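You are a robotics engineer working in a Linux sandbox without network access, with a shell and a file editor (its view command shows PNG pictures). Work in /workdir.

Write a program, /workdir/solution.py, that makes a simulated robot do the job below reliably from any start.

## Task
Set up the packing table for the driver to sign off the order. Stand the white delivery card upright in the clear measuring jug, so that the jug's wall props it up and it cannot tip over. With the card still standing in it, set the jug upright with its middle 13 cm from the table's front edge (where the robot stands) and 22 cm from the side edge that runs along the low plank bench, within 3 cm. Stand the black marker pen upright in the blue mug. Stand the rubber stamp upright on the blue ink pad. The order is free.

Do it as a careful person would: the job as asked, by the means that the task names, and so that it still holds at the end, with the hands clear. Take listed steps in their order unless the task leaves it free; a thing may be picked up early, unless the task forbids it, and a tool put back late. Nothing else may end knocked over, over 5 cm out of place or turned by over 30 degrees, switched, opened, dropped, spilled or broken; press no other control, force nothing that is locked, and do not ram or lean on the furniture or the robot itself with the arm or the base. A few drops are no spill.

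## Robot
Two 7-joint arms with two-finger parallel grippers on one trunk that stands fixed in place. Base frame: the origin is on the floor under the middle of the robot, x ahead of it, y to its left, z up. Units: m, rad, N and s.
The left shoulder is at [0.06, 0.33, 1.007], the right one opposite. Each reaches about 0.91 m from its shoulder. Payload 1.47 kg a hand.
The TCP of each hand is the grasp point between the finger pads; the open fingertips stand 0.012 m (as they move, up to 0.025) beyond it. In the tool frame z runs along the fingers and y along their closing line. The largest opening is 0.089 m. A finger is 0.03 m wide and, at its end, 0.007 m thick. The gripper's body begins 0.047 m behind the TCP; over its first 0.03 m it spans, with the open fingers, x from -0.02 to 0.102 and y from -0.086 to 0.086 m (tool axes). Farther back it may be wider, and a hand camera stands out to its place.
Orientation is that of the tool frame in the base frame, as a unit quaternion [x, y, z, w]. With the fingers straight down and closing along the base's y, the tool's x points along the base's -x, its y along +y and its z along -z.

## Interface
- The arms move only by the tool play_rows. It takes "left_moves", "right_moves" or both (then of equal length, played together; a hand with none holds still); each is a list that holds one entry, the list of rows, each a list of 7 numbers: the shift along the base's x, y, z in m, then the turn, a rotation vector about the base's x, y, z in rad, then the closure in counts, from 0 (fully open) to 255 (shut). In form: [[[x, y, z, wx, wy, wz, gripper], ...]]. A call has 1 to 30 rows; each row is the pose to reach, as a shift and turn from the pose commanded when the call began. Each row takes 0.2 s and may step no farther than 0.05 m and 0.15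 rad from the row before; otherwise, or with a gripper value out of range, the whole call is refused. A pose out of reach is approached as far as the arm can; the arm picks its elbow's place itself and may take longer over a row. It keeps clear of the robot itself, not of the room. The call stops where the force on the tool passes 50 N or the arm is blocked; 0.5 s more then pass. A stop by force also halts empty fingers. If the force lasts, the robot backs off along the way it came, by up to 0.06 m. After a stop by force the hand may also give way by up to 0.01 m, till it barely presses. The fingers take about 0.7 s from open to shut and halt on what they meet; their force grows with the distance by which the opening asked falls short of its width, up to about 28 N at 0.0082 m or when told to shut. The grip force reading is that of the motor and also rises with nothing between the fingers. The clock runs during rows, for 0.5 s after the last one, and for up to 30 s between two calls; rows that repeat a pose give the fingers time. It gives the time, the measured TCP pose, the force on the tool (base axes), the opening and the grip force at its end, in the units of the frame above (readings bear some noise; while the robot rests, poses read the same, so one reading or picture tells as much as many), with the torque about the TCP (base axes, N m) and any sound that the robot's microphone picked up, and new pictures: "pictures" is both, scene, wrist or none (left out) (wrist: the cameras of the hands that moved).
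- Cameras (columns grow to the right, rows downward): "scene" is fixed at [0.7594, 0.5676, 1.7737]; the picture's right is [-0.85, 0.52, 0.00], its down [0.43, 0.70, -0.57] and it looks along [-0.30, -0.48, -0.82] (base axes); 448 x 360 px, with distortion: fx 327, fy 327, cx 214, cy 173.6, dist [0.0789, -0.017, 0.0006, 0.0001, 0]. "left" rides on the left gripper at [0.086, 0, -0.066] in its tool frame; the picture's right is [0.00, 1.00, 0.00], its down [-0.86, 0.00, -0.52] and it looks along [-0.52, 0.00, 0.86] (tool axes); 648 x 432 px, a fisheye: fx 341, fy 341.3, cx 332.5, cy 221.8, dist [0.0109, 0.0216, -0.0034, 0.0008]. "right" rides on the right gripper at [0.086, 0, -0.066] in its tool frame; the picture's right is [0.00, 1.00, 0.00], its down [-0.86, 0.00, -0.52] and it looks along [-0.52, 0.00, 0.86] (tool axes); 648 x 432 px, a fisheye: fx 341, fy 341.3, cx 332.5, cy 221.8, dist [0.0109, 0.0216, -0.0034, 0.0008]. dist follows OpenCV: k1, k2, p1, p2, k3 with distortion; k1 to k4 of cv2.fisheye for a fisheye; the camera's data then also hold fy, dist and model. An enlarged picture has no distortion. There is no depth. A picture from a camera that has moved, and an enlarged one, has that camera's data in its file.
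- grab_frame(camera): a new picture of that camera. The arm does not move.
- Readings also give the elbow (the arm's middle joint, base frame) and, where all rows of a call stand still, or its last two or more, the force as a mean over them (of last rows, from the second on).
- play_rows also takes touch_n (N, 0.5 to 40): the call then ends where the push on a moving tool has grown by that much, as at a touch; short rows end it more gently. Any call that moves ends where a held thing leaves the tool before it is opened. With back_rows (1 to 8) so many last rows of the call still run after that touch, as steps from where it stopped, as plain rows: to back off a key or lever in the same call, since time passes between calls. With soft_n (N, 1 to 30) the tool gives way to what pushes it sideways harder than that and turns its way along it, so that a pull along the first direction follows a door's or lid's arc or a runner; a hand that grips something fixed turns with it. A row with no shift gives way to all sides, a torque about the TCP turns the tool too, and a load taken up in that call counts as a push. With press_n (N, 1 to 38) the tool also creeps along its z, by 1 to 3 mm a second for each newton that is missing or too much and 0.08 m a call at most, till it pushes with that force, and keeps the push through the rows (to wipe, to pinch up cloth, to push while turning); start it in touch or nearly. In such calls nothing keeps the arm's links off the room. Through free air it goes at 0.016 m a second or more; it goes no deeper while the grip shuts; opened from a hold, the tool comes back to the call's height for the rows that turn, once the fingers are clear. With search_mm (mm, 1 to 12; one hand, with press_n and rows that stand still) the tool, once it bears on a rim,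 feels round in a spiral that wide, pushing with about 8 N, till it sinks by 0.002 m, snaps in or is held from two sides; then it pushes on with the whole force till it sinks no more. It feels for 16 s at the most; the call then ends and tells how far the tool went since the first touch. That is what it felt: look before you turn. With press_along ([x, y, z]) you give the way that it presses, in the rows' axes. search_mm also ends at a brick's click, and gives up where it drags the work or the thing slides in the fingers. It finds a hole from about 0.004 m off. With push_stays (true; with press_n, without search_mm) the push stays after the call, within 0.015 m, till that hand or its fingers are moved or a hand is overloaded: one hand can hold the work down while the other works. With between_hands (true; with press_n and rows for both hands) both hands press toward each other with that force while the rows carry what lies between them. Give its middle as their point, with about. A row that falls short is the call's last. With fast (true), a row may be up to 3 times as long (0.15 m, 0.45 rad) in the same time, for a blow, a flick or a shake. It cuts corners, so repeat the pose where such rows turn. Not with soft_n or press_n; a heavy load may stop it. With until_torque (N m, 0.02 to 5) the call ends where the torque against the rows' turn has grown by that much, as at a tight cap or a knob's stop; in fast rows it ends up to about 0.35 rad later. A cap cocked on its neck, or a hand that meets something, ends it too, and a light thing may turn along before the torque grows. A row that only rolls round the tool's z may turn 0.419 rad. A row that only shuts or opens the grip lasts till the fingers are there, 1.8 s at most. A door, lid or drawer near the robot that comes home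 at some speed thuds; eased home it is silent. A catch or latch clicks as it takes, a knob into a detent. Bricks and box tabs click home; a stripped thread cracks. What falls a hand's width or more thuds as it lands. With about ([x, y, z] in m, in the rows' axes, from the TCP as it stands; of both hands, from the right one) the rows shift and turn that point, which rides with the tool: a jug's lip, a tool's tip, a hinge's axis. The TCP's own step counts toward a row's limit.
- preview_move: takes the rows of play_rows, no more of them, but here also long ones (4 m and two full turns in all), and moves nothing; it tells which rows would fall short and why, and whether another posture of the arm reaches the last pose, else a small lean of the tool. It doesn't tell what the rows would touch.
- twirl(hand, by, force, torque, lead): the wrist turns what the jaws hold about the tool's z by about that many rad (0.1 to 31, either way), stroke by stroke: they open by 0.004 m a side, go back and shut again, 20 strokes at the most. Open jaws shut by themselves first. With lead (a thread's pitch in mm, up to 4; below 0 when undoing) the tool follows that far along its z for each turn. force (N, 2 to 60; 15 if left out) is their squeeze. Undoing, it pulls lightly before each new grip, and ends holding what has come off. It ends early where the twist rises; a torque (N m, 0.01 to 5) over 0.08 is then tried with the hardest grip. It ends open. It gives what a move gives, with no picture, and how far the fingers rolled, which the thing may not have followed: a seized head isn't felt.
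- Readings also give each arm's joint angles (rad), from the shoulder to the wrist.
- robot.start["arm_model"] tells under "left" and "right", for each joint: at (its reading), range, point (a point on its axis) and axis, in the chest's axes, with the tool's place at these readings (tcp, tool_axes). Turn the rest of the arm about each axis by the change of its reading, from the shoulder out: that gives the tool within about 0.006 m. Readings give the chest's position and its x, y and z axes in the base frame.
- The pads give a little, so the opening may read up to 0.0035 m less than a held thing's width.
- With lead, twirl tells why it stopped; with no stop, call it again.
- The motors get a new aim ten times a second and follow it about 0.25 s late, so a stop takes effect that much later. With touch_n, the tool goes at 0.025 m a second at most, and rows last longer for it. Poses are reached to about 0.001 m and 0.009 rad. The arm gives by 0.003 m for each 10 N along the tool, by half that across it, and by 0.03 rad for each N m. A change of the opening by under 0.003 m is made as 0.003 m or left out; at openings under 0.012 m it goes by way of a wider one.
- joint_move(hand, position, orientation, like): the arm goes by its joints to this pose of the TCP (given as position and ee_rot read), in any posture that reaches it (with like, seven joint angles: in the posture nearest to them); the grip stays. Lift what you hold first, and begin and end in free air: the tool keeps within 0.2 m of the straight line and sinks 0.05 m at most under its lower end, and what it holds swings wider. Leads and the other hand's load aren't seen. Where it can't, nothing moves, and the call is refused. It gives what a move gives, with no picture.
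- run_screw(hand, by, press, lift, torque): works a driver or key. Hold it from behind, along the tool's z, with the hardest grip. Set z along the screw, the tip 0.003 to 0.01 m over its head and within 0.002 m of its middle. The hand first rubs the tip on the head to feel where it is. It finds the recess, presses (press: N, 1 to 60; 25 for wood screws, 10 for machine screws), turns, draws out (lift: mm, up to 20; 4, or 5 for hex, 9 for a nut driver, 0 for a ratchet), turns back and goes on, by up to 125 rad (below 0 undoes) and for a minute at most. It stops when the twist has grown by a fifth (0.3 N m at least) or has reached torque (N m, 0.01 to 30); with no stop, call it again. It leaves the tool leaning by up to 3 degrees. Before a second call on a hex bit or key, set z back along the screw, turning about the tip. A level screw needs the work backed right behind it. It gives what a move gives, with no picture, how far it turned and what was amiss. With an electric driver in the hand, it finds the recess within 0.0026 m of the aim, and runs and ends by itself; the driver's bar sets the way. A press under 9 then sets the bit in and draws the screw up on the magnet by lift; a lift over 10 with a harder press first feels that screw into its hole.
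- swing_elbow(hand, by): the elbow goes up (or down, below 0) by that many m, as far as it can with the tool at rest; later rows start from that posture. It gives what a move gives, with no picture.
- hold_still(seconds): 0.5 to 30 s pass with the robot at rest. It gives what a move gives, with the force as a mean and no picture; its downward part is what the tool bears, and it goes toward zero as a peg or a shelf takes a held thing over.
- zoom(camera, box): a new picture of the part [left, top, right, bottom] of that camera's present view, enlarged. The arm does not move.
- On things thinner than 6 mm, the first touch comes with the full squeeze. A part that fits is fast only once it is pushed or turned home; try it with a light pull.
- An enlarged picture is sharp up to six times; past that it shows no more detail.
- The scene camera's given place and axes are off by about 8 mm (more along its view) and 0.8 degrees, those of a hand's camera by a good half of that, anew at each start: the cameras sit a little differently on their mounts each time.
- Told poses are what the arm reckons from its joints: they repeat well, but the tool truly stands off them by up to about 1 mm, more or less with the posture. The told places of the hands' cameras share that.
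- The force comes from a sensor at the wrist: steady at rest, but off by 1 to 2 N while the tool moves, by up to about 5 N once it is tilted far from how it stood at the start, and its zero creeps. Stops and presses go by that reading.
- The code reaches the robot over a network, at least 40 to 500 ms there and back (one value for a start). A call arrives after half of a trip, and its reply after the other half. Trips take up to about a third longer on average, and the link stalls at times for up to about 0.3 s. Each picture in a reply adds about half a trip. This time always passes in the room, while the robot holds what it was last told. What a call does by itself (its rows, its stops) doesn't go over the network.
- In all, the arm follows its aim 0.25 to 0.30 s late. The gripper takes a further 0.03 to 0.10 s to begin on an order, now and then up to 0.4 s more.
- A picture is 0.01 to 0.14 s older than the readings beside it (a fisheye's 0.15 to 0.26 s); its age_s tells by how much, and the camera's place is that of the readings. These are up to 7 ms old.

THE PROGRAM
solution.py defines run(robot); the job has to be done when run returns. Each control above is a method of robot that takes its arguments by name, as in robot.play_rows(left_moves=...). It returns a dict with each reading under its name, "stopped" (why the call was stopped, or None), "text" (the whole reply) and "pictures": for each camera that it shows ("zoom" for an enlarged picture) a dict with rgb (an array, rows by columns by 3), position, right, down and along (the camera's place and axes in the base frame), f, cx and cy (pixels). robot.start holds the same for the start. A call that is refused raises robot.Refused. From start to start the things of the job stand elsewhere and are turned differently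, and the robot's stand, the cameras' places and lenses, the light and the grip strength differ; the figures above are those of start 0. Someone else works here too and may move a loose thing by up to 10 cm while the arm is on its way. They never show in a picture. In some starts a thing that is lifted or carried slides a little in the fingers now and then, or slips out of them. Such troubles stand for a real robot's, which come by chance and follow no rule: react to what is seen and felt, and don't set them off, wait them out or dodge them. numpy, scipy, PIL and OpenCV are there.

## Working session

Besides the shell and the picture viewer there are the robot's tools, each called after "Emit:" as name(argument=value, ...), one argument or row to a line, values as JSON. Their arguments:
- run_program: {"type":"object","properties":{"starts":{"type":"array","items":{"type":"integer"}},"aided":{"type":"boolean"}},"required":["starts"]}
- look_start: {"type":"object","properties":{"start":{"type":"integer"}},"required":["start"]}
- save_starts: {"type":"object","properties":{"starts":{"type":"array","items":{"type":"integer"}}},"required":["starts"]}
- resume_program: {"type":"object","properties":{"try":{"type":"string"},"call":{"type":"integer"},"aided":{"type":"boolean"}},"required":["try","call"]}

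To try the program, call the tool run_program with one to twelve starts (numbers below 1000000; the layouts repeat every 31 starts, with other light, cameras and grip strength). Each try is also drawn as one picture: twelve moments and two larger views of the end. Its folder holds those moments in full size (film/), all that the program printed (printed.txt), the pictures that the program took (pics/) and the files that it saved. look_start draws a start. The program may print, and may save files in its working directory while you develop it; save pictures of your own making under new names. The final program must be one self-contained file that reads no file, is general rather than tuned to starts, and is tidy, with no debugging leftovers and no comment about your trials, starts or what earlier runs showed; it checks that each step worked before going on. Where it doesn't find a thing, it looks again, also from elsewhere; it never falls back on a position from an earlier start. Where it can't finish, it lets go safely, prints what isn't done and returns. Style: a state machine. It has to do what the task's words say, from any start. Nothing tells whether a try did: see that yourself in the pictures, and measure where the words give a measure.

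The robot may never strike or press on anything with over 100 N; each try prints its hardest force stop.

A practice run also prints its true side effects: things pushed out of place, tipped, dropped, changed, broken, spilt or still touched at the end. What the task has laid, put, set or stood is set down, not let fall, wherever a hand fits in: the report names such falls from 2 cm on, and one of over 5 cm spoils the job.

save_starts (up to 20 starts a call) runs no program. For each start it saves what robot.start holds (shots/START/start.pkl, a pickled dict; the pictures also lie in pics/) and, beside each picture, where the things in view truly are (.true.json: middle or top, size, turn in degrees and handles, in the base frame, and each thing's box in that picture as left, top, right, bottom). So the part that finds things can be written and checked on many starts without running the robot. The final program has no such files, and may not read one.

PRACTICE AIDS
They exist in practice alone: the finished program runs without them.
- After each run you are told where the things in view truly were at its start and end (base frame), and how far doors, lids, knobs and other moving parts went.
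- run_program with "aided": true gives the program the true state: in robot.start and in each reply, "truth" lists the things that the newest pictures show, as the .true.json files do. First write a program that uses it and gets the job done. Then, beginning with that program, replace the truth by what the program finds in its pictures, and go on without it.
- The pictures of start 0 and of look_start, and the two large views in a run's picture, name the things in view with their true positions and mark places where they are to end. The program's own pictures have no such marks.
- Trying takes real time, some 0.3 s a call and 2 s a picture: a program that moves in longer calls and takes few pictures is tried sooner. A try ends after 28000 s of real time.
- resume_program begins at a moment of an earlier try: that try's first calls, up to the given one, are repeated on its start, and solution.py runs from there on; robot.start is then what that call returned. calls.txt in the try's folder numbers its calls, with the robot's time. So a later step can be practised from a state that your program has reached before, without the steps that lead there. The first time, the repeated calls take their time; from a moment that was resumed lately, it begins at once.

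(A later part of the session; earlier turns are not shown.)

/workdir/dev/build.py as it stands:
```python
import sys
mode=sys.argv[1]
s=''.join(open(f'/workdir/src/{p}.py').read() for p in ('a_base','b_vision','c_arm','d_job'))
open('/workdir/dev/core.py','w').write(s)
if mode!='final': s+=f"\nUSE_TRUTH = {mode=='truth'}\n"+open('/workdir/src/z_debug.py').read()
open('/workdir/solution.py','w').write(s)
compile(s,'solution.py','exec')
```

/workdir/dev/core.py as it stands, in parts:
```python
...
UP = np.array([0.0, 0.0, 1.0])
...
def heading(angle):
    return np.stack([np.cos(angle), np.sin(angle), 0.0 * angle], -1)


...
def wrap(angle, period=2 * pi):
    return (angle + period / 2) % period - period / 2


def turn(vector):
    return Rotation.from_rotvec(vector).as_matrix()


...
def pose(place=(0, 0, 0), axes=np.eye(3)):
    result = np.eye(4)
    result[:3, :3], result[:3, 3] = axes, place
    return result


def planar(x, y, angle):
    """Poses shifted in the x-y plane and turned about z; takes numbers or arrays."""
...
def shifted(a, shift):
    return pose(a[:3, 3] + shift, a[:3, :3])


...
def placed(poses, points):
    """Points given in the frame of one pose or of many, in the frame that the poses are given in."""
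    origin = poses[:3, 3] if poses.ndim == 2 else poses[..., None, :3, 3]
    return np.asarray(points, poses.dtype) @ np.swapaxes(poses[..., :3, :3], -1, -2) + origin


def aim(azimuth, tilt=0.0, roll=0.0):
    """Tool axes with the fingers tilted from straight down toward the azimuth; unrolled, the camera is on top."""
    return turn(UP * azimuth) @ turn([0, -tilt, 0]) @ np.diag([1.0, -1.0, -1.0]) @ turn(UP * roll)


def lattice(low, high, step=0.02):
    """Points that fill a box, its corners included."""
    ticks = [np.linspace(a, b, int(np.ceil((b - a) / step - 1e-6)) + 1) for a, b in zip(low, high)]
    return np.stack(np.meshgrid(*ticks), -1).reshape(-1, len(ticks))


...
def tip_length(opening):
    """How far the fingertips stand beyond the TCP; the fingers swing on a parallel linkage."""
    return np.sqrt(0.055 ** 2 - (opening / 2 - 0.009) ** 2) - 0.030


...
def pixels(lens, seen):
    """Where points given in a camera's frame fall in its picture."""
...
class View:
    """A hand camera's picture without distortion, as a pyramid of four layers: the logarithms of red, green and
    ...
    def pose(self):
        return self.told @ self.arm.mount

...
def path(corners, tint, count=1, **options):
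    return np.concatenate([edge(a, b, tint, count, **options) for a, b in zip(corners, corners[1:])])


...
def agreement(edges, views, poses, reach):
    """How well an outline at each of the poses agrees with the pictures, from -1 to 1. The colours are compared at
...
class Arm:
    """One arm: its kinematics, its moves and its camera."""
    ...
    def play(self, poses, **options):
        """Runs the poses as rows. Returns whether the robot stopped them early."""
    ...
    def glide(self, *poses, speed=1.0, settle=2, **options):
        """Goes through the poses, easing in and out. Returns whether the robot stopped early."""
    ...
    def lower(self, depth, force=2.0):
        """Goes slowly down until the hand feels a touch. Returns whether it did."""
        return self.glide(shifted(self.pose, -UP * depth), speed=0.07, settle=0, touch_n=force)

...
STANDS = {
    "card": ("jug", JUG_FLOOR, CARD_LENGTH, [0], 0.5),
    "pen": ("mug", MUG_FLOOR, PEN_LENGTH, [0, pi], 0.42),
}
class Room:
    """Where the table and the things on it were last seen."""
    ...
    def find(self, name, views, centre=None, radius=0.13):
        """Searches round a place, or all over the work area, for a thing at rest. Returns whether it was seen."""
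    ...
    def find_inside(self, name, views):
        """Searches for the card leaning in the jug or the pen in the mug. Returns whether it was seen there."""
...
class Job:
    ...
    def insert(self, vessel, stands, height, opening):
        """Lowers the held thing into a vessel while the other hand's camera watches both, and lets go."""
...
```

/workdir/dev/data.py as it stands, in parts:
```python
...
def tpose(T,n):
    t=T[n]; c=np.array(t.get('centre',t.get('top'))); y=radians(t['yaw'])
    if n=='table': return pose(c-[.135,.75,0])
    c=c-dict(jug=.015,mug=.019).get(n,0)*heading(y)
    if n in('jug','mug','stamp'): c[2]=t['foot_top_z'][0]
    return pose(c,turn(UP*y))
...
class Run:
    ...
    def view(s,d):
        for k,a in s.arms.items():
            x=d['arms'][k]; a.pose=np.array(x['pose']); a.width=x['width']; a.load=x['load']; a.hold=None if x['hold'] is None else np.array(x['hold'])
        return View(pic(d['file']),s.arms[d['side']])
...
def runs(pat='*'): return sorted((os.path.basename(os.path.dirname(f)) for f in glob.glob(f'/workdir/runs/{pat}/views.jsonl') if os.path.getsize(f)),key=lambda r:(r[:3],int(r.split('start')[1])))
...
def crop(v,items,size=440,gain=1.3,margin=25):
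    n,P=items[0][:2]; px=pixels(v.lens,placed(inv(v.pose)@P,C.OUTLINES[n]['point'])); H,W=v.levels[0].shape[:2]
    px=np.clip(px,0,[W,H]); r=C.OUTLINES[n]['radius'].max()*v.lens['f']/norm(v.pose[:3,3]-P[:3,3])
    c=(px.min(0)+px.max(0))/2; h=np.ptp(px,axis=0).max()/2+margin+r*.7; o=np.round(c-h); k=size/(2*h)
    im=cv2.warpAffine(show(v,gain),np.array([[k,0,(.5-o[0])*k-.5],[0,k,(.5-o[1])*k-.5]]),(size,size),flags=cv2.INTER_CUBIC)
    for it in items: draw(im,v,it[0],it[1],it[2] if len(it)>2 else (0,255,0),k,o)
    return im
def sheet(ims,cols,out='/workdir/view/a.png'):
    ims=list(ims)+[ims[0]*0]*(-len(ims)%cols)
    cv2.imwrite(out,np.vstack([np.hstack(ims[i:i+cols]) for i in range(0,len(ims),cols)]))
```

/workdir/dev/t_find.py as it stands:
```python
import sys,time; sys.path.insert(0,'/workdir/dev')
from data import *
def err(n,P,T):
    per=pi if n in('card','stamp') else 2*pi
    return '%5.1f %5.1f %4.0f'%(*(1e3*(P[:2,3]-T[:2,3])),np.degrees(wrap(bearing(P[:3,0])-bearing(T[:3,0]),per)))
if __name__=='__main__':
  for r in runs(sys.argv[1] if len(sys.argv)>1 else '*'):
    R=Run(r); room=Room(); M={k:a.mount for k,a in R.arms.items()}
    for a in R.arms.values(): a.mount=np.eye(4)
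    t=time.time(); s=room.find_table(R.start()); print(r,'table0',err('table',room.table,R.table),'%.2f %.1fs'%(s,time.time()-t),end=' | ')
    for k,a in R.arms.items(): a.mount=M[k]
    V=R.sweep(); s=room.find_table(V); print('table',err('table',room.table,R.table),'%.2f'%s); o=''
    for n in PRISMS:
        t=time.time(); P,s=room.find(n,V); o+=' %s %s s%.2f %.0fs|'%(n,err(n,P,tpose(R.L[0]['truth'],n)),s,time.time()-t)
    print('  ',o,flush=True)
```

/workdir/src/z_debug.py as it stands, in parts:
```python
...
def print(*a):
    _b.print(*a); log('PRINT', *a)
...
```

Emit:
resume_program(
  try="runs/012_start13",
  call=62,
  aided=true,
)

```text
start 13: the program ran to its end; ended at 169 s after 0 calls; force stops 0; side effects: delivery card is still touched; picture: runs/014_start13/film.png
truly, at the start (base frame, m): delivery card middle [0.64, -0.256, 0.821], turned 29.0 degrees; measuring jug middle [0.688, -0.089, 0.892], turned -90.0 degrees; packing table front top [0.685, 0.15, 0.82], turned -90.0 degrees; marker pen middle [0.567, 0.031, 0.829], turned 99.0 degrees; mug middle [0.62, 0.178, 0.867], turned -2.0 degrees; rubber stamp middle [0.632, 0.489, 0.859], turned -49.0 degrees; ink pad top [0.682, 0.306, 0.834], turned 83.0 degrees
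truly, at the end (base frame, m): delivery card middle [0.691, -0.087, 1.116], turned 110.0 degrees; measuring jug middle [0.688, -0.089, 0.892], turned -90.0 degrees; packing table front top [0.685, 0.15, 0.82], turned -90.0 degrees; marker pen middle [0.567, 0.031, 0.829], turned 99.0 degrees; mug middle [0.62, 0.178, 0.867], turned -2.0 degrees; rubber stamp middle [0.632, 0.489, 0.859], turned -49.0 degrees; ink pad top [0.682, 0.306, 0.834], turned 83.0 degrees; ink pad middle [0.646, 0.31, 0.828], turned 83.0 degrees; paper label middle [0.832, 0.172, 0.82], its own corners [[0.825, 0.205, 0.821], [0.801, 0.187, 0.82], [0.839, 0.138, 0.82], [0.863, 0.157, 0.82]], 100% lying open; paper label middle [0.843, 0.155, 0.821], its own corners [[0.842, 0.189, 0.821], [0.815, 0.175, 0.821], [0.844, 0.12, 0.82], [0.871, 0.134, 0.82]], 100% lying open; sweet bun middle [0.863, 0.038, 0.838]; paper label middle [0.848, 0.176, 0.821], its own corners [[0.852, 0.142, 0.821], [0.877, 0.157, 0.821], [0.844, 0.21, 0.821], [0.819, 0.194, 0.821]], 100% lying open; paper label middle [0.858, 0.146, 0.821], its own corners [[0.825, 0.135, 0.821], [0.846, 0.114, 0.82], [0.891, 0.157, 0.82], [0.87, 0.178, 0.821]], 100% lying open; paper label middle [0.84, 0.2, 0.82], its own corners [[0.807, 0.191, 0.82], [0.826, 0.168, 0.82], [0.873, 0.208, 0.82], [0.854, 0.231, 0.821]], 100% lying open; paper label middle [0.836, 0.218, 0.82], its own corners [[0.802, 0.215, 0.82], [0.817, 0.189, 0.82], [0.87, 0.22, 0.82], [0.855, 0.246, 0.82]], 100% lying open; sweet bun middle [0.864, -0.019, 0.839]
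truly, parts that move: green stapler cover turns from 4 (shut) to 125 (open) degrees: 4.5 at the start, 4.5 to 4.5 on the way, 4.5 at the end; green stapler magazine turns from 14 (shut) to 0 (open) degrees: 14 at the start, 14 to 14 on the way, 14 at the end; black stapler magazine turns from 14 (shut) to 0 (open) degrees: 14 at the start, 14 to 14 on the way, 14 at the end; staple drawer slides from 0 (shut) to 300 (open) mm: 0 at the start, 0 to 0 on the way, 0 at the end; black stapler cover turns from 4 (shut) to 125 (open) degrees: 4.5 at the start, 4.5 to 4.5 on the way, 4.5 at the end; label drawer slides from 0 (shut) to 300 (open) mm: 0 at the start, 0 to 0 on the way, 0 at the end
clock: 169.4
left_position: [0.6196, 0.0972, 1.0595]
left_ee_rot: [0.666, -0.451, 0.49, 0.336]
left_ft_force: [-0.2, 0.1, -0.2]
left_ft_torque: [-0.03, -0.02, 0.02]
left_gripper_width: 0.0889
left_finger_force: 0.1
left_joint angles: [2.0, -0.74, -1.567, 2.086, 0.881, 0.384, -1.815]
left_elbow: [0.19, 0.4881, 1.2241]
right_position: [0.6966, -0.0894, 1.1824]
right_ee_rot: [0.967, 0.185, 0.164, -0.069]
right_ft_force: [0.1, 0.1, 0.1]
right_ft_torque: [-0.02, 0.01, 0.0]
right_gripper_width: 0.0023
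right_finger_force: 22.8
right_joint angles: [0.309, 0.747, 0.075, 0.438, 0.03, 1.611, -0.017]
right_elbow: [0.2849, -0.254, 1.1871]
right hand out of reach, approached as far as the arm can: row 1 (row 1: the arm is stretched; short by 0.006 m and 0.0 rad)
right joints allow a turn about the tool's z of: [3.142, -3.142]
chest position: [0.0, 0.0001, 1.0069]
chest axes: [[1.0, 0.0, 0.0], [0.0, 1.0, 0.0], [0.0, 0.0, 1.0]]
```

```bash
cd /workdir && cat > solution.py <<'E'
import numpy as np
def run(robot):
    def show(r): print(r["right_position"], r["right_ee_rot"], r["right_ft_force"], r["right_ft_torque"], r["right_gripper_width"], r["right_finger_force"], r["stopped"], [t["centre"] for t in r.get("truth", []) if t["name"] == "delivery card"])
    show(robot.start)
    c = 255 * (1 - .04 / .089)
    d = np.array([-.058, -.03, 0]); d /= np.linalg.norm(d)
    for k in range(3):
        show(robot.play_rows(right_moves=[[[*(d * s), 0, 0, 0, c] for s in (.0027, .008, .016)]], press_n=9.0, press_along=[0, 0, -1]))
E
```

```text
(no output)
```

Emit:
resume_program(
  try="runs/011_start14",
  call=34,
  aided=true,
)

```text
start 14: the program ran to its end; ended at 103 s after 3 calls; force stops 0; side effects: delivery card is still touched; picture: runs/015_start14/film.png
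truly, at the start (base frame, m): delivery card middle [0.547, -0.304, 0.821], turned -148.0 degrees; measuring jug middle [0.592, -0.045, 0.892], turned -90.0 degrees; packing table front top [0.585, 0.15, 0.82], turned -90.0 degrees; marker pen middle [0.5, 0.1, 0.829], turned -90.0 degrees; mug middle [0.591, 0.176, 0.867], turned -3.0 degrees; rubber stamp middle [0.689, 0.344, 0.859], turned 127.0 degrees; ink pad top [0.548, 0.524, 0.834], turned 96.0 degrees
truly, at the end (base frame, m): delivery card middle [0.497, -0.235, 0.821], turned 170.0 degrees; measuring jug middle [0.592, -0.045, 0.892], turned -90.0 degrees; marker pen middle [0.5, 0.1, 0.829], turned -90.0 degrees; mug middle [0.591, 0.176, 0.867], turned -3.0 degrees; rubber stamp middle [0.689, 0.344, 0.859], turned 127.0 degrees; ink pad top [0.548, 0.524, 0.834], turned 96.0 degrees; green stapler cover middle [0.756, -0.232, 0.833], turned to 4.5 degrees (shut 4.0, open 125.0); green stapler magazine middle [0.765, -0.25, 0.834], turned to 14.0 degrees (shut 14.0, open 0.0); staple drawer middle [0.662, -0.07, 0.725], slid to 0.0 (shut 0.0, open 0.3); paper label middle [0.732, -0.102, 0.82], its own corners [[0.72, -0.135, 0.82], [0.75, -0.131, 0.82], [0.744, -0.07, 0.82], [0.714, -0.073, 0.82]], 100% lying open; green stapler middle [0.774, -0.253, 0.834], turned -136.0 degrees; black stapler middle [0.828, -0.134, 0.834], turned -49.0 degrees; sweet bun middle [0.764, -0.019, 0.839]; black stapler magazine middle [0.838, -0.13, 0.834], turned to 14.0 degrees (shut 14.0, open 0.0); black stapler cover middle [0.85, -0.112, 0.833], turned to 4.5 degrees (shut 4.0, open 125.0); sweet bun middle [0.763, 0.038, 0.838]
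truly, parts that move: green stapler cover turns from 4 (shut) to 125 (open) degrees: 4.5 at the start, 4.5 to 4.5 on the way, 4.5 at the end; green stapler magazine turns from 14 (shut) to 0 (open) degrees: 14 at the start, 14 to 14 on the way, 14 at the end; black stapler magazine turns from 14 (shut) to 0 (open) degrees: 14 at the start, 14 to 14 on the way, 14 at the end; staple drawer slides from 0 (shut) to 300 (open) mm: 0 at the start, 0 to 0 on the way, 0 at the end; label drawer slides from 0 (shut) to 300 (open) mm: 0 at the start, 0 to 0 on the way, 0 at the end; black stapler cover turns from 4 (shut) to 125 (open) degrees: 4.5 at the start, 4.5 to 4.5 on the way, 4.5 at the end
[0.5533, -0.2262, 0.8466] [0.996, -0.087, 0.001, 0.001] [-2.6, 0.5, 9.4] [0.09, 0.08, 0.0] 0.038 2.0 None [[0.529, -0.222, 0.821]]
[0.5402, -0.2331, 0.8462] [0.996, -0.087, 0.001, -0.003] [2.0, 0.5, 5.4] [0.07, 0.03, -0.01] 0.0403 0.0 None [[0.521, -0.226, 0.821]]
[0.5261, -0.2413, 0.8459] [0.996, -0.089, 0.003, -0.001] [1.2, -0.3, 10.7] [0.01, 0.09, 0.03] 0.0393 1.3 None [[0.509, -0.231, 0.821]]
[0.5132, -0.2478, 0.8461] [0.996, -0.089, 0.005, -0.004] [3.3, 1.3, 8.3] [0.15, 0.01, -0.05] 0.0389 1.2 None [[0.497, -0.235, 0.821]]
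```

```bash
cd /workdir && python3 dev/build.py final && cat dev/core.py > solution.py && cat >> solution.py <<'E'


def run(robot):
    last = [robot.start]
    class R:
        start = robot.start
        def play_rows(s, **k):
            last[0] = robot.play_rows(**k); return last[0]
    arm = Arm(R(), "right"); arm.opening = 0.04
    T = {}
    def card():
        for t in last[0].get("truth", []):
            if t["name"] == "delivery card": T.update(t)
        return np.array(T["centre"]), radians(wrap(T["yaw"], 180))
    rng = np.random.default_rng(0)
    press = dict(press_n=9.0, press_along=[0, 0, -1])
    card()
    arm.glide(shifted(arm.pose, UP * 0.02))
    for opening in (0.04, 0.0, 0.018):
        stops, follow, twist, widths = [], [], [], []
        for k in range(16):
            c, yaw = card()
            arm.opening = opening
            start = pose(c + 0.022 * heading(yaw) + UP * (0.001 + tip_length(opening)), aim(yaw))
            arm.glide(shifted(start, UP * 0.015), settle=4)
            arm.glide(shifted(start, UP * 0.006), speed=.3)
            arm.lower(0.02)
            goal = np.array([0.475 if k % 2 == 0 else 0.535, -0.235 + rng.uniform(-.025, .025), c[2]])
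            s = arm.play([arm.pose] * 5, **press); widths.append(arm.width)
            s = arm.glide(shifted(arm.pose, goal - c), speed=0.2, settle=5, **press) or s
            if s: stops.append((k, last[0]["stopped"][:90]))
            arm.glide(shifted(arm.pose, UP * 0.02), speed=0.4)
            c2, yaw2 = card()
            follow.append(round(float((c2 - c) @ (goal - c) / norm(goal - c) ** 2), 2)); twist.append(round(float(np.degrees(yaw2 - yaw))))
        print(opening, "stops", stops, "\n follow", follow, "\n twist", twist, "\n w", min(widths), max(widths))
E
```

```text
(no output)
```

Emit:
resume_program(
  try="runs/011_start14",
  call=34,
  aided=true,
)

```text
start 14: the program crashed; ended at 203 s after 48 calls; force stops 2, the hardest at 50 N; side effects: delivery card is still touched; picture: runs/016_start14/film.png
truly, at the start (base frame, m): delivery card middle [0.547, -0.304, 0.821], turned -148.0 degrees; measuring jug middle [0.592, -0.045, 0.892], turned -90.0 degrees; packing table front top [0.585, 0.15, 0.82], turned -90.0 degrees; marker pen middle [0.5, 0.1, 0.829], turned -90.0 degrees; mug middle [0.591, 0.176, 0.867], turned -3.0 degrees; rubber stamp middle [0.689, 0.344, 0.859], turned 127.0 degrees; ink pad top [0.548, 0.524, 0.834], turned 96.0 degrees
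truly, at the end (base frame, m): delivery card middle [0.533, -0.224, 0.821], turned 170.0 degrees; measuring jug middle [0.592, -0.045, 0.892], turned -90.0 degrees; marker pen middle [0.5, 0.1, 0.829], turned -90.0 degrees; mug middle [0.591, 0.176, 0.867], turned -3.0 degrees; rubber stamp middle [0.689, 0.344, 0.859], turned 127.0 degrees; ink pad top [0.548, 0.524, 0.834], turned 96.0 degrees; green stapler cover middle [0.756, -0.232, 0.833], turned to 4.5 degrees (shut 4.0, open 125.0); green stapler magazine middle [0.765, -0.25, 0.834], turned to 14.0 degrees (shut 14.0, open 0.0); paper label middle [0.732, -0.102, 0.82], its own corners [[0.72, -0.135, 0.82], [0.75, -0.131, 0.82], [0.744, -0.07, 0.82], [0.714, -0.073, 0.82]], 100% lying open; staple drawer middle [0.662, -0.07, 0.725], slid to 0.0 (shut 0.0, open 0.3); green stapler middle [0.774, -0.253, 0.834], turned -136.0 degrees; black stapler middle [0.828, -0.134, 0.834], turned -49.0 degrees; sweet bun middle [0.764, -0.019, 0.839]; black stapler magazine middle [0.838, -0.13, 0.834], turned to 14.0 degrees (shut 14.0, open 0.0); black stapler cover middle [0.85, -0.112, 0.833], turned to 4.5 degrees (shut 4.0, open 125.0); sweet bun middle [0.763, 0.038, 0.838]
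truly, parts that move: green stapler cover turns from 4 (shut) to 125 (open) degrees: 4.5 at the start, 4.5 to 4.5 on the way, 4.5 at the end; green stapler magazine turns from 14 (shut) to 0 (open) degrees: 14 at the start, 14 to 14 on the way, 14 at the end; staple drawer slides from 0 (shut) to 300 (open) mm: 0 at the start, 0 to 0 on the way, 0 at the end; black stapler magazine turns from 14 (shut) to 0 (open) degrees: 14 at the start, 14 to 14 on the way, 14 at the end; black stapler cover turns from 4 (shut) to 125 (open) degrees: 4.5 at the start, 4.5 to 4.5 on the way, 4.5 at the end
Traceback (most recent call last):
  File "solution.py", line 1295, in run
    if s: stops.append((k, last[0]["stopped"][:90]))
                           ~~~~~~~~~~~~~~~~~~^^^^^
TypeError: 'NoneType' object is not subscriptable
```

```bash
cd /workdir && sed -i 's/if s: stops.append((k, last\[0\]\["stopped"\]\[:90\]))/if s: stops.append((k, bool(last[0]["stopped"])))/' solution.py
```

```text
(no output)
```

Emit:
resume_program(
  try="runs/011_start14",
  call=34,
  aided=true,
)

```text
start 14: the program ran to its end; ended at 751 s after 289 calls; force stops 3, the hardest at 50 N; side effects: none; picture: runs/017_start14/film.png
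truly, at the start (base frame, m): delivery card middle [0.547, -0.304, 0.821], turned -148.0 degrees; measuring jug middle [0.592, -0.045, 0.892], turned -90.0 degrees; packing table front top [0.585, 0.15, 0.82], turned -90.0 degrees; marker pen middle [0.5, 0.1, 0.829], turned -90.0 degrees; mug middle [0.591, 0.176, 0.867], turned -3.0 degrees; rubber stamp middle [0.689, 0.344, 0.859], turned 127.0 degrees; ink pad top [0.548, 0.524, 0.834], turned 96.0 degrees
truly, at the end (base frame, m): delivery card middle [0.533, -0.23, 0.821], turned 167.0 degrees; measuring jug middle [0.592, -0.045, 0.892], turned -90.0 degrees; marker pen middle [0.5, 0.1, 0.829], turned -90.0 degrees; mug middle [0.591, 0.176, 0.867], turned -3.0 degrees; rubber stamp middle [0.689, 0.344, 0.859], turned 127.0 degrees; ink pad top [0.548, 0.524, 0.834], turned 96.0 degrees; green stapler cover middle [0.756, -0.232, 0.833], turned to 4.5 degrees (shut 4.0, open 125.0); green stapler magazine middle [0.765, -0.25, 0.834], turned to 14.0 degrees (shut 14.0, open 0.0); paper label middle [0.732, -0.102, 0.82], its own corners [[0.72, -0.135, 0.82], [0.75, -0.131, 0.82], [0.744, -0.07, 0.82], [0.714, -0.073, 0.82]], 100% lying open; green stapler middle [0.774, -0.253, 0.834], turned -136.0 degrees; staple drawer middle [0.662, -0.07, 0.725], slid to 0.0 (shut 0.0, open 0.3); black stapler middle [0.828, -0.134, 0.834], turned -49.0 degrees; sweet bun middle [0.764, -0.019, 0.839]; black stapler magazine middle [0.838, -0.13, 0.834], turned to 14.0 degrees (shut 14.0, open 0.0); black stapler cover middle [0.85, -0.112, 0.833], turned to 4.5 degrees (shut 4.0, open 125.0); sweet bun middle [0.821, -0.021, 0.839]
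truly, parts that move: green stapler cover turns from 4 (shut) to 125 (open) degrees: 4.5 at the start, 4.5 to 4.5 on the way, 4.5 at the end; green stapler magazine turns from 14 (shut) to 0 (open) degrees: 14 at the start, 14 to 14 on the way, 14 at the end; staple drawer slides from 0 (shut) to 300 (open) mm: 0 at the start, 0 to 0 on the way, 0 at the end; black stapler magazine turns from 14 (shut) to 0 (open) degrees: 14 at the start, 14 to 14 on the way, 14 at the end; black stapler cover turns from 4 (shut) to 125 (open) degrees: 4.5 at the start, 4.5 to 4.5 on the way, 4.5 at the end
0.04 stops [(0, True), (13, False)] 
 follow [-0.0, 0.73, 0.9, 0.98, 0.91, 0.92, 0.9, 0.93, 0.87, 0.93, 0.91, 0.93, 0.9, 0.92, 0.93, 0.98] 
 twist [0, 0, 0, 0, 0, 0, 0, 0, 0, 0, 0, -1, 0, 0, 0, 1] 
 w 0.0396 0.0409
0.0 stops [] 
 follow [0.94, 0.96, 0.95, 0.95, 0.91, 0.96, 0.92, 0.98, 0.91, 0.98, 0.94, 0.96, 0.93, 0.96, 0.9, 0.96] 
 twist [-1, 0, 0, 0, 0, 0, 0, 0, 0, 0, 0, 0, 0, 1, 0, 0] 
 w 0.0 0.0
0.018 stops [] 
 follow [0.94, 0.94, 0.93, 0.98, 0.93, 0.95, 0.93, 0.95, 0.95, 0.98, 0.95, 0.98, 0.95, 0.94, 0.95, 0.96] 
 twist [-1, 1, -1, 0, 0, 0, 0, -1, 0, 0, 0, 0, 0, 0, -1, 0] 
 w 0.0182 0.0182
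```

```bash
cd /workdir; cat dev/data.py; cat dev/t_more.py | head -40
```

```text
import json,glob,cv2,numpy as np,os
def pic(f):
    d=json.load(open(f[:-4]+'.json')); d['rgb']=cv2.imread(f)[...,::-1].copy(); return d
def listing(r):
    r=f'/workdir/runs/{r}'; fs=sorted(f for f in glob.glob(r+'/pics/*.png') if not os.path.basename(f).startswith('000_'))
    L=[json.loads(l) for l in open(r+'/views.jsonl')]
    for d,f in zip(L,fs): d['file']=f
    return L
import core as C
from core import *
np.set_printoptions(precision=4,suppress=True,linewidth=200)
def tpose(T,n):
    t=T[n]; c=np.array(t.get('centre',t.get('top'))); y=radians(t['yaw'])
    if n=='table': return pose(c-[.135,.75,0])
    c=c-dict(jug=.015,mug=.019).get(n,0)*heading(y)
    if n in('jug','mug','stamp'): c[2]=t['foot_top_z'][0]
    return pose(c,turn(UP*y))
class A: pass
class Run:
    def __init__(s,r):
        s.name=r; s.L=listing(r); s.arms={}
        for k in('left','right'): a=s.arms[k]=A(); a.mount=np.eye(4); a.side=k
        s.arms['left'].other=s.arms['right']; s.arms['right'].other=s.arms['left']
        s.table=tpose(s.L[0]['truth'],'table')
        f=f'/workdir/runs/{r}/mount.npy'
        if os.path.exists(f): s.arms['left'].mount,s.arms['right'].mount=np.load(f)
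    def start(s):
        V=[]; P={k:pic(f'/workdir/runs/{s.name}/pics/000_{k}.png') for k in s.arms}
        for k,a in s.arms.items():
            p=P[k]; a.width=OPEN; a.pose=pose(p['position'],np.column_stack([p['right'],p['down'],p['along']]))@inv(pose(CAMERA_PLACE,turn([0,-CAMERA_PITCH,0])@turn(UP*pi/2)))
        return [View(P[k],a) for k,a in s.arms.items()]
    def view(s,d):
        for k,a in s.arms.items():
            x=d['arms'][k]; a.pose=np.array(x['pose']); a.width=x['width']; a.load=x['load']; a.hold=None if x['hold'] is None else np.array(x['hold'])
        return View(pic(d['file']),s.arms[d['side']])
    def where(s,ctx): return [d for d in s.L if d['ctx']==ctx]
    def sweep(s): return [s.view(d) for d in s.where('survey/sweep')]
def runs(pat='*'): return sorted((os.path.basename(os.path.dirname(f)) for f in glob.glob(f'/workdir/runs/{pat}/views.jsonl') if os.path.getsize(f)),key=lambda r:(r[:3],int(r.split('start')[1])))
def show(v,gain=1.0):
    im=(np.exp(v.levels[0][...,:3])-10); im=im*gain*(.55+.45*v.levels[0][...,3:]); return np.ascontiguousarray((255*np.clip(im/255,0,1)**.7).astype(np.uint8)[...,::-1])
def draw(im,v,name,P,col=(0,255,0),k=1.0,o=(0,0)):
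    E=C.OUTLINES[name]; L=inv(v.pose)@P; pts=placed(L,E['point']); s=unit(np.cross(pts@L[:3,:3],E['along'])); f=(s*E['outward']).sum(1); s=np.where(f[:,None]<0,-s,s)@L[:3,:3].T
    px=(pixels(v.lens,pts+s*E['radius'][:,None])+.5-o)*k-.5
    for p,ok in zip(px,np.abs(f)>=E['corner']):
        if ok and np.abs(p).max()<1e4: cv2.circle(im,tuple((p*16).astype(int)),20,col,-1,cv2.LINE_AA,4)
def crop(v,items,size=440,gain=1.3,margin=25):
    n,P=items[0][:2]; px=pixels(v.lens,placed(inv(v.pose)@P,C.OUTLINES[n]['point'])); H,W=v.levels[0].shape[:2]
    px=np.clip(px,0,[W,H]); r=C.OUTLINES[n]['radius'].max()*v.lens['f']/norm(v.pose[:3,3]-P[:3,3])
    c=(px.min(0)+px.max(0))/2; h=np.ptp(px,axis=0).max()/2+margin+r*.7; o=np.round(c-h); k=size/(2*h)
    im=cv2.warpAffine(show(v,gain),np.array([[k,0,(.5-o[0])*k-.5],[0,k,(.5-o[1])*k-.5]]),(size,size),flags=cv2.INTER_CUBIC)
    for it in items: draw(im,v,it[0],it[1],it[2] if len(it)>2 else (0,255,0),k,o)
    return im
def sheet(ims,cols,out='/workdir/view/a.png'):
    ims=list(ims)+[ims[0]*0]*(-len(ims)%cols)
    cv2.imwrite(out,np.vstack([np.hstack(ims[i:i+cols]) for i in range(0,len(ims),cols)]))
import sys,time; sys.path.insert(0,'/workdir/dev')
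from t_find import *
last=[]
_fit=C.fit
def spy(*a,**k):
    r=_fit(*a,**k); last[:]=r; return r
C.fit=spy
def E(n,T): return '%s s%.2f'%(' '.join(err(n,last[0],T).split()),last[1])
def cen(n,P): return placed(P,dict(stamp=[0,0,.039],jug=[.015,0,.0725]).get(n,[0,0,0]))
def E3(n,d): return '%s s%.2f'%(' '.join('%.0f'%x for x in 1e3*(cen(n,last[0])-d['truth'][n]['centre'])),last[1])
for r in runs(sys.argv[1]):
    R=Run(r); room=Room(); room.table=R.table; o=r+'\n  near'
    for c,n in (('slide_card/confirm','card'),('pick_jug/take/confirm','jug'),('pick_stamp/take/confirm','stamp'),('pick_pen/take/confirm','pen'),('set_stamp/put','pad')):
        for d in R.where(c)[:1]:
            T=tpose(d['truth'],n); v=[R.view(d)]; room.things[n]=shifted(T,[.003,-.002,0]); room.find_near(n,v); o+=' %s %s'%(n,E(n,T)); neg=[]
            for a in range(6): room.things[n]=shifted(T,.035*heading(a*pi/3+bearing(T[:3,0]))); room.find_near(n,v); neg.append(last[1])
            o+=' neg %.2f|'%max(neg)
    o+='\n  held'
    for c,n in (('stand_card/insert/watch','card'),('set_jug/put','jug'),('set_stamp/put','stamp'),('stand_pen/insert/watch','pen')):
        for d in R.where(c)[:2]:
            v=R.view(d); a=[a for a in R.arms.values() if a.load][0]; a.hold=pose([.004,0,-.005],turn([0,.1,0]))@a.hold; Arm.find_load(a,[v]); o+=' %s %s|'%(n,E3(n,d))
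    o+='\n  inside'
    for c,n in (('stand_card/verify','card'),('pick_jug/locate','card'),('set_jug/verify','card'),('stand_pen/verify','pen'),('pick_pen/locate','pen')):
        for d in R.where(c)[:1]:
            ve=STANDS[n][0]; room.things[ve]=tpose(d['truth'],ve); t=time.time(); room.find_inside(n,[R.view(d)]); o+=' %s %s|'%(n,E3(n,d))
    d=R.where('survey/sweep')[2]; room.things['jug']=tpose(d['truth'],'jug'); room.find_inside('card',[R.view(d)]); o+=' nocard %.2f'%last[1]
    d=R.where('set_stamp/verify')
    if d: d=d[0]; room.things['pad']=tpose(d['truth'],'pad'); v=[R.view(d)]; room.find('pad',v,room.things['pad'][:3,3]); o+=' pad '+E('pad',tpose(d['truth'],'pad')); room.find('stamp',v,room.things['pad'][:3,3]); o+=' stamp '+E3('stamp',d)
    for c,n in (('set_jug/verify','jug'),('stand_pen/verify','mug')):
        d=R.where(c)[0]; T=tpose(d['truth'],n); room.find(n,[R.view(d)],T[:3,3]+.02); o+=' %s %s'%(n,E(n,T))
    print(o,flush=True)
```

```bash
cd /workdir && export OMP_NUM_THREADS=1 && cat > dev/t_in.py <<'E'
import sys,time; sys.path.insert(0,'/workdir/dev')
from data import *
def load(r):
    R=Run(r); m=R.L[-1]['arms']
    if not os.path.exists(f'/workdir/runs/{r}/mount.npy'):
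        for k,a in R.arms.items(): a.mount=np.array(m[k]['mount'])
    return R
last=[]
_fit=C.fit
def spy(*a,**k):
    r=_fit(*a,**k); last[:]=r; return r
C.fit=spy
if __name__=='__main__':
  ims=[]
  for r in runs(sys.argv[1]):
    R=load(r); room=Room(); room.table=R.table; o={}
    for d in R.L:
        T=d['truth']
        for n in ('card','pen'):
            ve=STANDS[n][0]; V=tpose(T,ve); v=None
            if any(a['load'] for a in d['arms'].values()): continue
            v=R.view(d); s=placed(inv(v.pose),V[:3,3]+.07*UP)
            if s[2]<.85*norm(s) or 'sweep' in d['ctx']: continue
            px=pixels(v.lens,s); H,W=v.levels[0].shape[:2]
            if not(.3*W<px[0]<.7*W and .3*H<px[1]<.7*H): continue
            inside=T[n]['centre'][2]>.86; room.things[ve]=V; room.find_inside(n,[v])
            o.setdefault((n,inside),[]).append('%.2f'%last[1]+('(%.0f)'%(1e3*norm(last[0][:3,3]-T[n]['centre'])) if inside else ''))
            if n=='pen' and (inside and last[1]<.62 or not inside and last[1]>.36): ims.append(crop(v,[('mug',V),('pen',last[0],(0,0,255))],300))
    print(r,{k[0]+str(int(k[1])):' '.join(x) for k,x in sorted(o.items())},flush=True)
  sheet(ims[:12],4)
E
python3 dev/t_in.py '0[01][0289]*'
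```

```text
008_start2 {'card1': '0.66(2) 0.69(1) 0.83(1)', 'pen0': '0.48', 'pen1': '0.86(2)'}
009_start7 {'card1': '0.68(3) 0.65(3) 0.73(2)', 'pen0': '0.48', 'pen1': '0.49(3)'}
009_start8 {'card1': '0.62(2) 0.67(3) 0.70(3)', 'pen0': '0.38', 'pen1': '0.72(3)'}
009_start9 {'card1': '0.64(4) 0.64(1) 0.57(2) 0.73(3)', 'pen0': '0.49', 'pen1': '0.69(2)'}
009_start10 {'card1': '0.67(4) 0.67(2) 0.53(2) 0.73(3)', 'pen0': '0.38', 'pen1': '0.65(2)'}
009_start11 {'card1': '0.61(3) 0.67(2) 0.61(2) 0.72(2)', 'pen0': '0.46', 'pen1': '0.83(2)'}
009_start12 {'card1': '0.65(4) 0.66(4) 0.45(9) 0.61(2)', 'pen0': '0.43', 'pen1': '0.86(2)'}
010_start3 {'card1': '0.63(3) 0.62(2) 0.70(3) 0.71(3) 0.70(3)', 'pen0': '0.36 0.36', 'pen1': '0.36(54) 0.36(54) 0.64(4) 0.42(57)'}
010_start9 {'card1': '0.72(1) 0.67(1) 0.64(1) 0.92(1) 0.92(1) 0.92(1)', 'pen0': '0.53 0.49', 'pen1': '0.81(2) 0.80(2)'}
012_start13 {}
012_start14 {'card1': '0.67(2) 0.72(2) 0.85(3) 0.85(3) 0.86(3)', 'pen0': '0.44', 'pen1': '0.78(1) 0.76(1)'}
```

View /workdir/view/a.png

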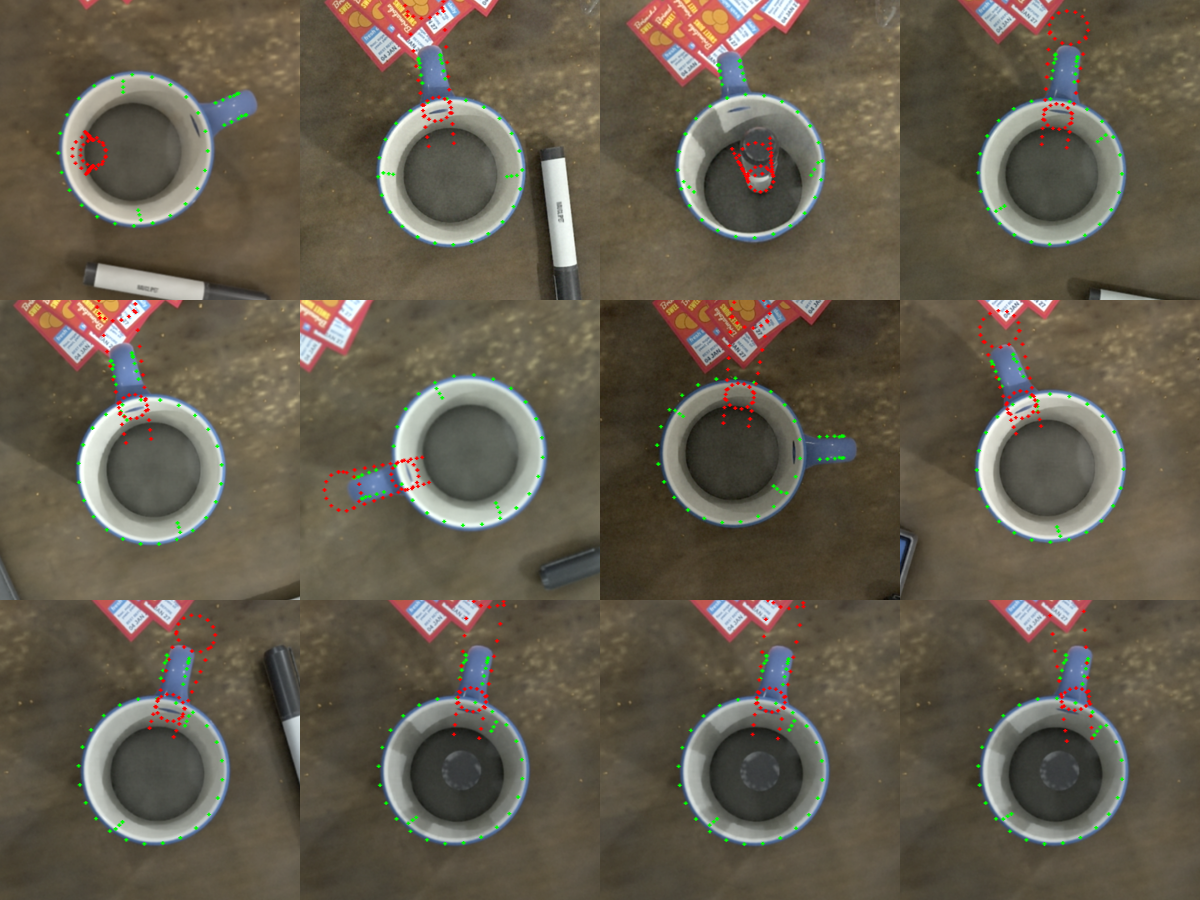

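```bash
cd /workdir && grep -n -E "grab_frame|zoom" runs/011_start13/calls.txt | awk '{printf "%d:%s:%s ", NR, $1, $4}' | sed 's/[0-9]*:\([0-9]*:[0-9]*:\)/\1/g' | cut -c1-1500; echo; ls runs/011_start13/pics/*.png | tail -22 | xargs -n1 basename | tr '\n' ' '
```

```text
5:5:grab_frame 7:7:grab_frame 9:9:grab_frame 12:12:grab_frame 14:14:grab_frame 16:16:grab_frame 19:19:zoom 23:23:grab_frame 29:29:zoom 33:33:grab_frame 38:38:zoom 48:48:zoom 50:50:zoom 57:57:zoom 59:59:zoom 62:62:grab_frame 66:66:grab_frame 72:72:zoom 75:75:zoom 77:77:zoom 80:80:grab_frame 84:84:grab_frame 90:90:zoom 92:92:zoom 94:94:zoom 98:98:grab_frame 105:105:zoom 108:108:zoom 112:112:grab_frame 117:117:zoom 119:119:zoom 126:126:zoom 129:129:zoom 131:131:zoom 134:134:zoom 136:136:zoom 

078_zoom.png 082_right.png 087_right.png 094_zoom.png 097_zoom.png 099_zoom.png 103_left.png 108_left.png 115_zoom.png 117_zoom.png 120_zoom.png 124_right.png 132_zoom.png 136_zoom.png 141_left.png 147_zoom.png 149_zoom.png 157_zoom.png 160_zoom.png 162_zoom.png 166_zoom.png 168_zoom.png 
```

```bash
cd /workdir && python3 - <<'E'
import cv2,numpy as np
d='runs/011_start13/pics/'
ims=[cv2.imread(d+f) for f in ('120_zoom.png','124_right.png','136_zoom.png','141_left.png')]
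ims=[(255*(cv2.resize(i,(int(i.shape[1]*360/i.shape[0]),360))/255.)**.7).astype(np.uint8) for i in ims]
cv2.imwrite('view/a.png',np.vstack([np.hstack(ims[:2]),np.hstack(ims[2:])]))
E
```

```text
(no output)
```

View /workdir/view/a.png

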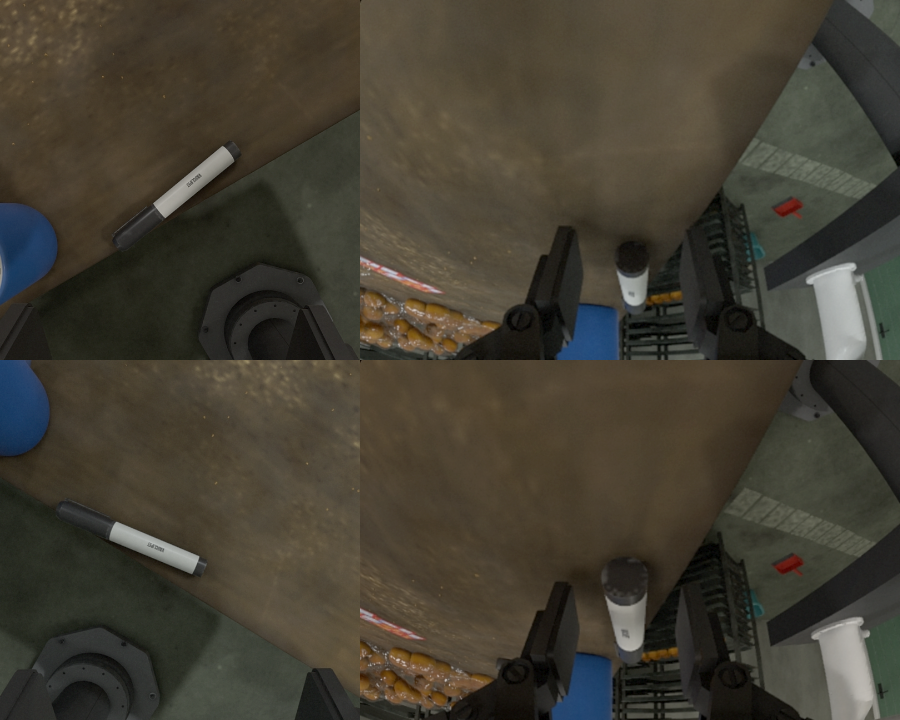

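```bash
cd /workdir && cat > solution.py <<'E'
def run(robot):
    r = robot.start
    print(r["right_position"], r["right_ee_rot"], r["right_gripper_width"])
E
```

```text
(no output)
```

Emit:
resume_program(
  try="runs/011_start13",
  call=98,
  aided=true,
)

```text
start 13: the program ran to its end; ended at 257 s after 0 calls; force stops 0; side effects: none; picture: runs/018_start13/film.png
truly, at the start (base frame, m): delivery card middle [0.64, -0.256, 0.821], turned 29.0 degrees; measuring jug middle [0.688, -0.089, 0.892], turned -90.0 degrees; packing table front top [0.685, 0.15, 0.82], turned -90.0 degrees; marker pen middle [0.567, 0.031, 0.829], turned 99.0 degrees; mug middle [0.62, 0.178, 0.867], turned -2.0 degrees; rubber stamp middle [0.632, 0.489, 0.859], turned -49.0 degrees; ink pad top [0.682, 0.306, 0.834], turned 83.0 degrees
truly, at the end (base frame, m): delivery card middle [0.686, -0.402, 0.885], turned 97.0 degrees; measuring jug middle [0.679, -0.391, 0.892], turned -105.0 degrees; packing table front top [0.685, 0.15, 0.82], turned -90.0 degrees; marker pen middle [0.567, 0.031, 0.829], turned 99.0 degrees; mug middle [0.62, 0.178, 0.867], turned -2.0 degrees; rubber stamp middle [0.684, 0.306, 0.873], turned -96.0 degrees; ink pad top [0.682, 0.305, 0.834], turned 83.0 degrees; staple drawer middle [0.762, -0.07, 0.725], slid to 0.0 (shut 0.0, open 0.3); paper label middle [0.832, -0.102, 0.82], its own corners [[0.82, -0.135, 0.82], [0.85, -0.131, 0.82], [0.844, -0.07, 0.82], [0.814, -0.073, 0.82]], 100% lying open; sweet bun middle [0.864, -0.019, 0.839]; sweet bun middle [0.863, 0.038, 0.838]; green stapler cover middle [0.856, -0.232, 0.833], turned to 4.5 degrees (shut 4.0, open 125.0); paper label middle [0.843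, 0.155, 0.821], its own corners [[0.842, 0.189, 0.821], [0.815, 0.175, 0.821], [0.844, 0.12, 0.82], [0.871, 0.134, 0.82]], 100% lying open; paper label middle [0.832, 0.172, 0.82], its own corners [[0.825, 0.205, 0.821], [0.801, 0.187, 0.82], [0.839, 0.138, 0.82], [0.863, 0.157, 0.82]], 100% lying open; sweet bun middle [0.921, -0.021, 0.839]; black stapler middle [0.928, -0.134, 0.834], turned -49.0 degrees
truly, parts that move: green stapler cover turns from 4 (shut) to 125 (open) degrees: 4.5 at the start, 4.5 to 4.5 on the way, 4.5 at the end; green stapler magazine turns from 14 (shut) to 0 (open) degrees: 14 at the start, 14 to 14 on the way, 14 at the end; black stapler magazine turns from 14 (shut) to 0 (open) degrees: 14 at the start, 14 to 14 on the way, 14 at the end; staple drawer slides from 0 (shut) to 300 (open) mm: 0 at the start, 0 to 0 on the way, 0 at the end; black stapler cover turns from 4 (shut) to 125 (open) degrees: 4.5 at the start, 4.5 to 4.5 on the way, 4.5 at the end; label drawer slides from 0 (shut) to 300 (open) mm: 0 at the start, 0 to 0 on the way, 0 at the end
[0.58, -0.0582, 0.8522] [0.74, -0.638, -0.163, -0.141] 0.0448
```

```bash
cd /workdir && export OMP_NUM_THREADS=1 && cat > dev/t_pen.py <<'E'
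import sys; sys.path.insert(0,'/workdir/dev')
from t_in import *
def bare(f):
    a=A(); a.mount=np.eye(4); a.other=a; a.width=OPEN; a.pose=pose([0,0,9]); return View(pic(f),a)
FL=pose([-.039,0,0])@planar(0,0,pi)
def test(tag,v,T,room):
    g=lambda P:C.fit('pen',[v],[shifted(P,s) for s in lattice([-.006,-.006,0],[.006,.006,0],.003)],.002)[1]
    a,b=g(T),g(T@FL); room.find('pen',[v],T[:3,3]+.013)
    return '%s %.2f/%.2f e%.0f |'%(tag,a,b,1e3*norm((last[0]-T)[:3,3]))
room=Room(); room.table=pose([.55,-.6,.82]); T=pose([.567,.031,.829],turn(UP*radians(99)))
for f in ('120','136'): print(test(f,bare(f'/workdir/runs/011_start13/pics/{f}_zoom.png'),T,room))
v=bare('/workdir/runs/011_start13/pics/120_zoom.png'); E=C.OUTLINES['pen']; P=C.fit('pen',[v],[T],.004)[0]; Q=C.fit('pen',[v],[T@FL],.004)[0]
for X in (P,Q): print([ '%.2f'%agreement(E[a:b],[v],X[None],.0012)[0] for a,b in ((0,7),(7,14),(14,18),(18,22),(22,36),(36,50))])
o=''
for r in runs('0[01][0289]*'):
    R=load(r); room.table=R.table
    for d in R.L:
        if d['ctx'].startswith('pick_pen/locate') and d['truth']['pen']['centre'][2]<.835 and d['file'].endswith('zoom.png'):
            v=R.view(d); T=tpose(d['truth'],'pen'); px=pixels(v.lens,placed(inv(v.pose),T[:3,3]))
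            if abs(px[0]-324)<60 and abs(px[1]-324)<60: o+=test(r[9:],v,T,room)
print(o)
E
python3 dev/t_pen.py
```

```text
120 0.89/0.84 e37 |
136 0.90/0.84 e3 |
['1.00', '1.00', '0.98', '0.09', '0.99', '1.00']
['1.00', '1.00', '0.37', '0.30', '0.98', '1.00']
2 0.97/0.84 e1 |7 0.98/0.85 e1 |8 0.97/0.82 e0 |9 0.95/0.81 e1 |10 0.97/0.81 e3 |11 0.97/0.80 e3 |12 0.96/0.82 e2 |3 0.95/0.82 e3 |3 0.95/0.83 e42 |9 0.96/0.81 e2 |9 0.95/0.81 e2 |14 0.98/0.80 e1 |
```

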